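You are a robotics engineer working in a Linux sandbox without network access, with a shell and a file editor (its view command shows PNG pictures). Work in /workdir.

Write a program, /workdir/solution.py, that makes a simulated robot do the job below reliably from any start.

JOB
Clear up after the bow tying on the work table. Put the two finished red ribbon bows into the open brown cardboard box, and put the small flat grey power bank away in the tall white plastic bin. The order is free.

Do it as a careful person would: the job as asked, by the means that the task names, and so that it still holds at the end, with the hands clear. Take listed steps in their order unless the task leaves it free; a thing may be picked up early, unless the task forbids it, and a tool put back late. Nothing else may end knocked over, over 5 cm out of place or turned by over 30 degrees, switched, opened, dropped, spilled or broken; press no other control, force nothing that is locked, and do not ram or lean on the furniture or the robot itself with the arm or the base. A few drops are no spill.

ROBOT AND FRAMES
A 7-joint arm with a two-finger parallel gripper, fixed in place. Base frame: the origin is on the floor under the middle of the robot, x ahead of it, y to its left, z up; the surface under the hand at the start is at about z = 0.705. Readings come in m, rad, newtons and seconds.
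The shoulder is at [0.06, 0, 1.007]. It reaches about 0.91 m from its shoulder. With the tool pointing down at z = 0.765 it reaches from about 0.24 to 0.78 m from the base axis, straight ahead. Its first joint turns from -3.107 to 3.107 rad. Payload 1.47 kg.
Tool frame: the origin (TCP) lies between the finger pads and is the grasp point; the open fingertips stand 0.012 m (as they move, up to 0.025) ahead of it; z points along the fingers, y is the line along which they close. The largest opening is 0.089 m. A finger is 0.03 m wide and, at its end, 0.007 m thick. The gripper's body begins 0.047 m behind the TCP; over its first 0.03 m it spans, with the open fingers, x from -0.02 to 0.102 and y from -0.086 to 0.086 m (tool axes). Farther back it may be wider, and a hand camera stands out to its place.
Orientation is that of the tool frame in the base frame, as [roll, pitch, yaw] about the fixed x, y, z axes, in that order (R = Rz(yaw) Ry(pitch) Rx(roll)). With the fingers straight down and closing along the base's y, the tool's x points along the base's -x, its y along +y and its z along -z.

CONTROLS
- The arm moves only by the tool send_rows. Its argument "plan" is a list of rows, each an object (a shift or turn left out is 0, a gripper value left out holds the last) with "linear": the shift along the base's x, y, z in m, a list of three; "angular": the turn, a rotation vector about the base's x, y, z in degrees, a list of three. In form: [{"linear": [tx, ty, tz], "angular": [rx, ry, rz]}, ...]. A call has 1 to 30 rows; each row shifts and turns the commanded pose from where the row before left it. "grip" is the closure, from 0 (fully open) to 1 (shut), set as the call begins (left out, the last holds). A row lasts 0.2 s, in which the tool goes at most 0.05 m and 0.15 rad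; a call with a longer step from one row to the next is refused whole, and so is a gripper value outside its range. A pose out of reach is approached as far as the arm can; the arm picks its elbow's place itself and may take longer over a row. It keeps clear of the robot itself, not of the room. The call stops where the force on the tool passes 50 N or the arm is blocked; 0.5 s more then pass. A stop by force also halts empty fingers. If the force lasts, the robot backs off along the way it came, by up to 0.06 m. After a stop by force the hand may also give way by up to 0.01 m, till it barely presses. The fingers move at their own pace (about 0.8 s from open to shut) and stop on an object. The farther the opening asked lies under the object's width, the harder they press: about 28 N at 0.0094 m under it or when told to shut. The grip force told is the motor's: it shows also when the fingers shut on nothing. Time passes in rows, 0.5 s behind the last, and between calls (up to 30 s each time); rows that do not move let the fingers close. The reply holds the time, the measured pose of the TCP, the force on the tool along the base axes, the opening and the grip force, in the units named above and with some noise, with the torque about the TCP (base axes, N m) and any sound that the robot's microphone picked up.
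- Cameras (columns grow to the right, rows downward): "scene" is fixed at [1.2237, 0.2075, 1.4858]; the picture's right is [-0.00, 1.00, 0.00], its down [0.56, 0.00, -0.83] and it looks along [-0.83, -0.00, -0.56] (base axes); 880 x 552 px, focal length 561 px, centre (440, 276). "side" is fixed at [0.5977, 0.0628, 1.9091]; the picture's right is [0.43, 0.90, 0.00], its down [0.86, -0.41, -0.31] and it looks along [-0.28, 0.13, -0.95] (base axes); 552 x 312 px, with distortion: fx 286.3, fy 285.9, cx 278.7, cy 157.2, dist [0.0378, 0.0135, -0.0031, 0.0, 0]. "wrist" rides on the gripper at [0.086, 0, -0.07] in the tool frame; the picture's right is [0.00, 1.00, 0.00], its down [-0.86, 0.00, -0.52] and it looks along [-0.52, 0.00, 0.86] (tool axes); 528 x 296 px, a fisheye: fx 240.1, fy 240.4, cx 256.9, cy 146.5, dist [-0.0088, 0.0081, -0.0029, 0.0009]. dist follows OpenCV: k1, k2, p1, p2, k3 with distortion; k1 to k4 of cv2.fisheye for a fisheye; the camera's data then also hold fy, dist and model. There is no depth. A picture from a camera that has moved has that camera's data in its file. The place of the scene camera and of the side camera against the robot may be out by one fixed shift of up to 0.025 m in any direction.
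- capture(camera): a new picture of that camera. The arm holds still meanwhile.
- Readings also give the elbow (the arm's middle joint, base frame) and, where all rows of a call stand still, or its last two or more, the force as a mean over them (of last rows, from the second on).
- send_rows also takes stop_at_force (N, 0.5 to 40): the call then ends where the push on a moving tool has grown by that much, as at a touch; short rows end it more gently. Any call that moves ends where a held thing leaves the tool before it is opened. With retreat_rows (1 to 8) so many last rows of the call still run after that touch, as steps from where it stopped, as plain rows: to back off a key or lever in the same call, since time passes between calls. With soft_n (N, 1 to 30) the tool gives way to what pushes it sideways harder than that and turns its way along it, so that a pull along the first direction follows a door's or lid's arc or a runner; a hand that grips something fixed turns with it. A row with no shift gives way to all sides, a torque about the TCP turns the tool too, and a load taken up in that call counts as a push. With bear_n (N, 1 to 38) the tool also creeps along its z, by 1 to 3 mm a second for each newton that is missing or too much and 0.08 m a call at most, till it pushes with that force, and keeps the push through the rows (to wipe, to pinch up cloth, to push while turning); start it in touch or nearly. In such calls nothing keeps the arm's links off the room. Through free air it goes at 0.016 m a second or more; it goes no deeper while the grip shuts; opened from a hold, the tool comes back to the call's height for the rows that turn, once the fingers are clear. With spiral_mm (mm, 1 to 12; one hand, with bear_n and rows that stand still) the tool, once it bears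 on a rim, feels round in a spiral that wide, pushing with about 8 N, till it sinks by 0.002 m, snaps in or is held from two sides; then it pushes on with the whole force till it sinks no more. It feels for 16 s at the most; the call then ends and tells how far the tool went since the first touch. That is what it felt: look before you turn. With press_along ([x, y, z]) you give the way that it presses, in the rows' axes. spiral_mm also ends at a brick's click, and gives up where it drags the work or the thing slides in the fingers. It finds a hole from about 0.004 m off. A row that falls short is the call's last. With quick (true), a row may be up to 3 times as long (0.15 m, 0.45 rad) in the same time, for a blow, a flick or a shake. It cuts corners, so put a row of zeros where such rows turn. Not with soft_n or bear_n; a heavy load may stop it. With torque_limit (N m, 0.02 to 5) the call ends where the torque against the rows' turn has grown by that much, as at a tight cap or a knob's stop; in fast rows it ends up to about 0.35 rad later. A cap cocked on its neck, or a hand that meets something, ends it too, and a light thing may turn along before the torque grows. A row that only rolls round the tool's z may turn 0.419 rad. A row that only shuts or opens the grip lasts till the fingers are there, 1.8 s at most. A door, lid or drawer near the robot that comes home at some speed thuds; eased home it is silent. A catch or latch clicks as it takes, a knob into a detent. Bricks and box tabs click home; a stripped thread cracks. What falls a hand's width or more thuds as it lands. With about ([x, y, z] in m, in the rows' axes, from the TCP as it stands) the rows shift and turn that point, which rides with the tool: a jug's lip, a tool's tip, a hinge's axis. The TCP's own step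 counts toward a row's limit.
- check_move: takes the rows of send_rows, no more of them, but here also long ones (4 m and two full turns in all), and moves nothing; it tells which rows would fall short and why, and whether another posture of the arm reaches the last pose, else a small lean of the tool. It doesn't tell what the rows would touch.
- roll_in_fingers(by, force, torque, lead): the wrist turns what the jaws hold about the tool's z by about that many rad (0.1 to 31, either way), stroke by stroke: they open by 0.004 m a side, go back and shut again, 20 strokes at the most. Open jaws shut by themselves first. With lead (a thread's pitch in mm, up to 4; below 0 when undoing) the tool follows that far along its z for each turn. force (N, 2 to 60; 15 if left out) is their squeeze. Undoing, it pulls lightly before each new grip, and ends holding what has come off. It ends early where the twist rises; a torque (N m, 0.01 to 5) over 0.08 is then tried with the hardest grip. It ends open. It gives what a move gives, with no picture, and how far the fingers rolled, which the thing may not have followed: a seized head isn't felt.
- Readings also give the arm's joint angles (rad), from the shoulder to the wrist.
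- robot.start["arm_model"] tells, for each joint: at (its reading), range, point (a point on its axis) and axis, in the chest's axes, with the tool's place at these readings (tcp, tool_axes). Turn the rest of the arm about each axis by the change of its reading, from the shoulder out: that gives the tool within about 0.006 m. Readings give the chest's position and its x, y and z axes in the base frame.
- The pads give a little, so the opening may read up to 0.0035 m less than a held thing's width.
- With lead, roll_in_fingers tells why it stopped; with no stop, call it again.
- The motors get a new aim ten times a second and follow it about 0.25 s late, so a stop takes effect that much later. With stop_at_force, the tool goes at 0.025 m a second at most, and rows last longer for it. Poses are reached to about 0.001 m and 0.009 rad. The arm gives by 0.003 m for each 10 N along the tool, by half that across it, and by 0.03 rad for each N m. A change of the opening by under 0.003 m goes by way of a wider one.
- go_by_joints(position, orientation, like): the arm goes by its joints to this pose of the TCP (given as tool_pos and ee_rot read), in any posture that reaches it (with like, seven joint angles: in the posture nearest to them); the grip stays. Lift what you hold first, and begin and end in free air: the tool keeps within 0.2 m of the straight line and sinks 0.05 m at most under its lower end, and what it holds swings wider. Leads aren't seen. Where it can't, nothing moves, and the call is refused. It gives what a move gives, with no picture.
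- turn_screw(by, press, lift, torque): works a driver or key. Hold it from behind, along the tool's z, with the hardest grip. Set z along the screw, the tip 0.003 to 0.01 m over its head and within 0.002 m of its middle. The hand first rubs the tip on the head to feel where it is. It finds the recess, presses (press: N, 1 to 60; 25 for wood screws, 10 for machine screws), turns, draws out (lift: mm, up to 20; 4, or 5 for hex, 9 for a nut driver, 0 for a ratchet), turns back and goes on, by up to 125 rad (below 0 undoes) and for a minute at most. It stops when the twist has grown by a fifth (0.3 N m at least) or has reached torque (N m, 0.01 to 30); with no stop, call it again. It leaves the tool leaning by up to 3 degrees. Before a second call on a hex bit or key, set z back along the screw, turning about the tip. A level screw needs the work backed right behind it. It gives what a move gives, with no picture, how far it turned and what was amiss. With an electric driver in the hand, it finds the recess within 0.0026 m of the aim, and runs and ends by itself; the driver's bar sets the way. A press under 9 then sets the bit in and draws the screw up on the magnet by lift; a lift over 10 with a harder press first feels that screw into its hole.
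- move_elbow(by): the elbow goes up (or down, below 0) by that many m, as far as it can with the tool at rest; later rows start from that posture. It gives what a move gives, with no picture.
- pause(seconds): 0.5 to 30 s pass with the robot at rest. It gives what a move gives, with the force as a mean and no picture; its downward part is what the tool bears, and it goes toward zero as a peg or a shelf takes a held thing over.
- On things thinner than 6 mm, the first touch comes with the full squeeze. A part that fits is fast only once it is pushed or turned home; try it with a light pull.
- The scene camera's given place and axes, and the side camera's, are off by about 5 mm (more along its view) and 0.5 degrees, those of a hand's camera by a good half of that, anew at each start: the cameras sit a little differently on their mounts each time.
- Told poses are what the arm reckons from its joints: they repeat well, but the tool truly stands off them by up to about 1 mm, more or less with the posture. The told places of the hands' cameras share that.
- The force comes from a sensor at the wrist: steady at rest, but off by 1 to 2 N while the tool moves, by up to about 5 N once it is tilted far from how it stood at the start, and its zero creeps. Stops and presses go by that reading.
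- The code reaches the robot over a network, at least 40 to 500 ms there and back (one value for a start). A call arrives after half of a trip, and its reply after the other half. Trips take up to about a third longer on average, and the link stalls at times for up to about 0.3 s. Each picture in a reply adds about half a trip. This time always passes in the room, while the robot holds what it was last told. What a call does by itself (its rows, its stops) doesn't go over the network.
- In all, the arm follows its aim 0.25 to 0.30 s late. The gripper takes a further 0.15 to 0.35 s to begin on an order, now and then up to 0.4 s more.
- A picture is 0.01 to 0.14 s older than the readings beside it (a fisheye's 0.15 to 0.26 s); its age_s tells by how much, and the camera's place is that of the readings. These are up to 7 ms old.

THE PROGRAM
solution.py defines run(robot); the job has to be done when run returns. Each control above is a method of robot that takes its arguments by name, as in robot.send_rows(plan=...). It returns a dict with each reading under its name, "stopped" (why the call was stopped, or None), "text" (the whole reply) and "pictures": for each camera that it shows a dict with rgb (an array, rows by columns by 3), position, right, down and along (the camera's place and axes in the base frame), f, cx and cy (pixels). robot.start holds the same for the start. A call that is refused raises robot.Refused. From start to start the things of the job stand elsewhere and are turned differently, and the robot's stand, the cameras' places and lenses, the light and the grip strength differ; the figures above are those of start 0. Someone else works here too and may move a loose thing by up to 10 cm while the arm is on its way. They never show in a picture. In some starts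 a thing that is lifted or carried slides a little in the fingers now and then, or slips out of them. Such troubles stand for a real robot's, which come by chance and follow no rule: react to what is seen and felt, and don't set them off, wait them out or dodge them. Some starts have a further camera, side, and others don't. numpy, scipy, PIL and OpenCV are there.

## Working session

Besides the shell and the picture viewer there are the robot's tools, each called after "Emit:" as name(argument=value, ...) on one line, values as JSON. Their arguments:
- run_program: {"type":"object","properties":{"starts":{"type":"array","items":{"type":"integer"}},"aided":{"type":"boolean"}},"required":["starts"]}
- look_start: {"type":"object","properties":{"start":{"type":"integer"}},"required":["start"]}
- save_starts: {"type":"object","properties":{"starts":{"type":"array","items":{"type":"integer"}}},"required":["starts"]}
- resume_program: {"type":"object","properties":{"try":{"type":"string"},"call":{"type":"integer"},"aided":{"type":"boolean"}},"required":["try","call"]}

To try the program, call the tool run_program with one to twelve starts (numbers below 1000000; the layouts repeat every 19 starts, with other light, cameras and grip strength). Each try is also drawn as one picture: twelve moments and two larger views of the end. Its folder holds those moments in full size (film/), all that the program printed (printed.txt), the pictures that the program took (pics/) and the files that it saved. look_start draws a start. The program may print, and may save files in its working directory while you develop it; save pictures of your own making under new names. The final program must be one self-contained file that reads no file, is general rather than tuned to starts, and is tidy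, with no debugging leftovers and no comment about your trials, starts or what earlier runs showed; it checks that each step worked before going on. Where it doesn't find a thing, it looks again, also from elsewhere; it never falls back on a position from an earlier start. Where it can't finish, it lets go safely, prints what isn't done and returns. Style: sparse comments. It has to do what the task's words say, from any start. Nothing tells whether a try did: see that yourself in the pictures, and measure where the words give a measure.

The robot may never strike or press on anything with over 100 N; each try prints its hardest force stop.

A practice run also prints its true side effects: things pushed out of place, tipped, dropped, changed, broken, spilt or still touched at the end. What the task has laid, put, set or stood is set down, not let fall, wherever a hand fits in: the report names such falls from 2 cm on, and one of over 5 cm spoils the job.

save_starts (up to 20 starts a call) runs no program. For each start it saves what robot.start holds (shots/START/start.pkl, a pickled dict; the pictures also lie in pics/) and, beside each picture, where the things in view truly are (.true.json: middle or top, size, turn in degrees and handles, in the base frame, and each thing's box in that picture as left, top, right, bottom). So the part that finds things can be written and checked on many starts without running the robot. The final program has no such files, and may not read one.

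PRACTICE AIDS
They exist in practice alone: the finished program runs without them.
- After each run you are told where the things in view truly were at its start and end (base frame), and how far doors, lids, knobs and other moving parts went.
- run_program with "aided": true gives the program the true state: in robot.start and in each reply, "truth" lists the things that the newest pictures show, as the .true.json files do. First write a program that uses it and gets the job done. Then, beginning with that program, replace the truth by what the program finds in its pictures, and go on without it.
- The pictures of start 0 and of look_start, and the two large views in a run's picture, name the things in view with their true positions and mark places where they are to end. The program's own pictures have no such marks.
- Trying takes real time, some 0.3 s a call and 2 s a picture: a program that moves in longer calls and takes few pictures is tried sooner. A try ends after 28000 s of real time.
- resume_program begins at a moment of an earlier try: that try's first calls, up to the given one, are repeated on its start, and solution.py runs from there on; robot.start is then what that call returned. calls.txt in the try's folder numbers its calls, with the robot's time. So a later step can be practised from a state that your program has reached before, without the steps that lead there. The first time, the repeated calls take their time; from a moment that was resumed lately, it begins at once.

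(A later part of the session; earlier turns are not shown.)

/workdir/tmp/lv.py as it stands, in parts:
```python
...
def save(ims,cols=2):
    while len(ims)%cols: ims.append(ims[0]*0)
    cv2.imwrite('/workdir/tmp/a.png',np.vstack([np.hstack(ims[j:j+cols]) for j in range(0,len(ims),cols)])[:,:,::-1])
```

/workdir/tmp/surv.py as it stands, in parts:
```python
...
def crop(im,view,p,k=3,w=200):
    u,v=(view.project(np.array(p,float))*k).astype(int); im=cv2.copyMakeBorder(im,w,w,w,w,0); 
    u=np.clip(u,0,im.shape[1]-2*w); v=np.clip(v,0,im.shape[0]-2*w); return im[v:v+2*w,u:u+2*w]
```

View /workdir/tmp/b.png

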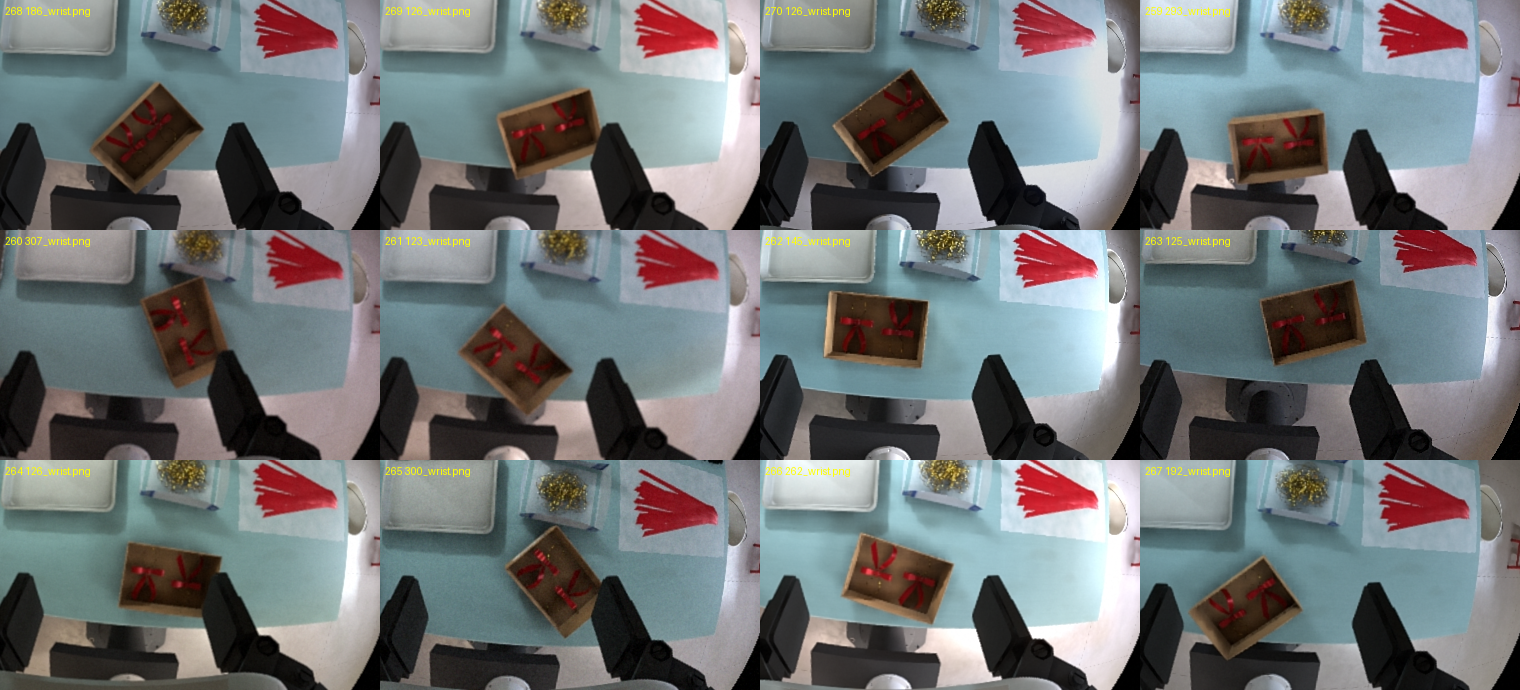

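```bash
cd /workdir && ls -d runs/046_* && for r in runs/046_*5263 runs/046_*6264 runs/046_*10268; do echo == $r; ls $r $r/film; cat $r/printed.txt; done
```

```text
runs/046_start10268
runs/046_start11269
runs/046_start12270
runs/046_start1259
runs/046_start2260
runs/046_start3261
runs/046_start4262
runs/046_start5263
runs/046_start6264
runs/046_start7265
runs/046_start8266
runs/046_start9267
== runs/046_start5263
runs/046_start5263:
calls.txt
film
film.png
pics
printed.txt
solution.py

runs/046_start5263/film:
00_0s.png
01_20s.png
02_33s.png
03_53s.png
04_70s.png
05_83s.png
06_106s.png
07_127s.png
08_155s.png
09_184s.png
10_211s.png
11_245s.png
Done.
== runs/046_start6264
runs/046_start6264:
calls.txt
film
film.png
pics
printed.txt
solution.py

runs/046_start6264/film:
00_0s.png
01_19s.png
02_31s.png
03_51s.png
04_72s.png
05_86s.png
06_108s.png
07_121s.png
08_145s.png
09_174s.png
10_196s.png
11_227s.png
Done.
== runs/046_start10268
runs/046_start10268:
calls.txt
film
film.png
pics
printed.txt
solution.py

runs/046_start10268/film:
00_0s.png
01_23s.png
02_48s.png
03_66s.png
04_88s.png
05_109s.png
06_141s.png
07_170s.png
08_202s.png
09_243s.png
10_315s.png
11_367s.png
Done.
```

```bash
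cd /workdir && python -c "
from PIL import Image
W=Image.new('RGB',(1500,500))
for i,(f,b) in enumerate([('runs/046_start10268/pics/186_wrist.png',(210,135,345,270)),('runs/046_start5263/pics/125_wrist.png',(235,90,370,225)),('runs/046_start6264/pics/126_wrist.png',(235,115,370,250))]):
    W.paste(Image.open(f).convert('RGB').crop(b).resize((500,500),Image.LANCZOS),(500*i,0))
W.save('tmp/c.png')"
```

```text
(no output)
```

View /workdir/tmp/c.png

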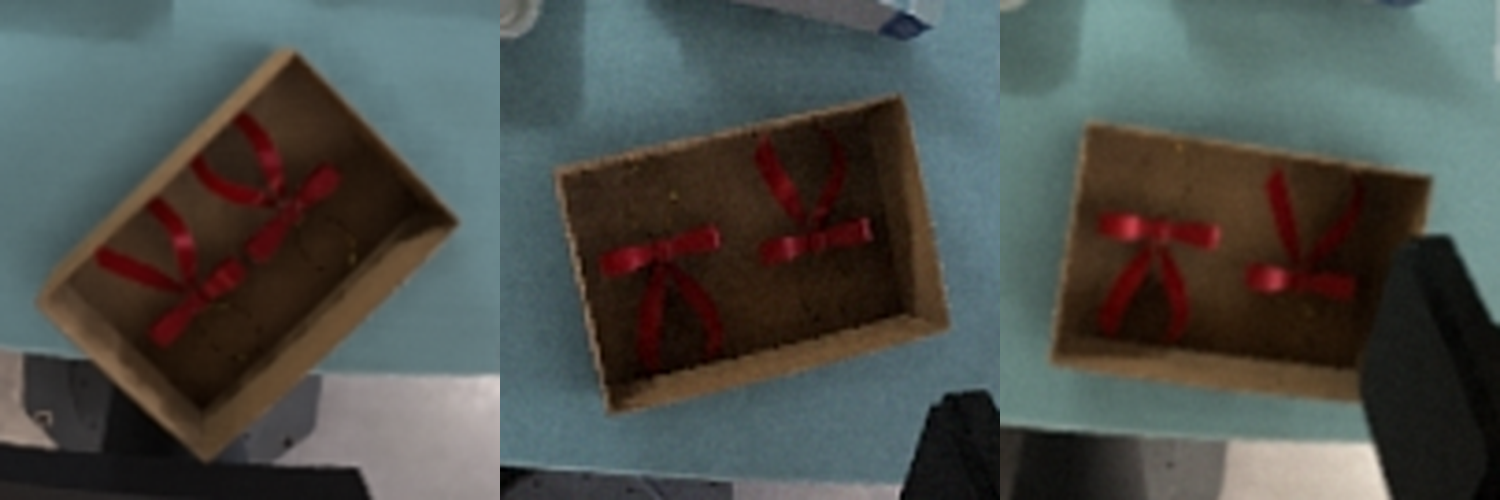

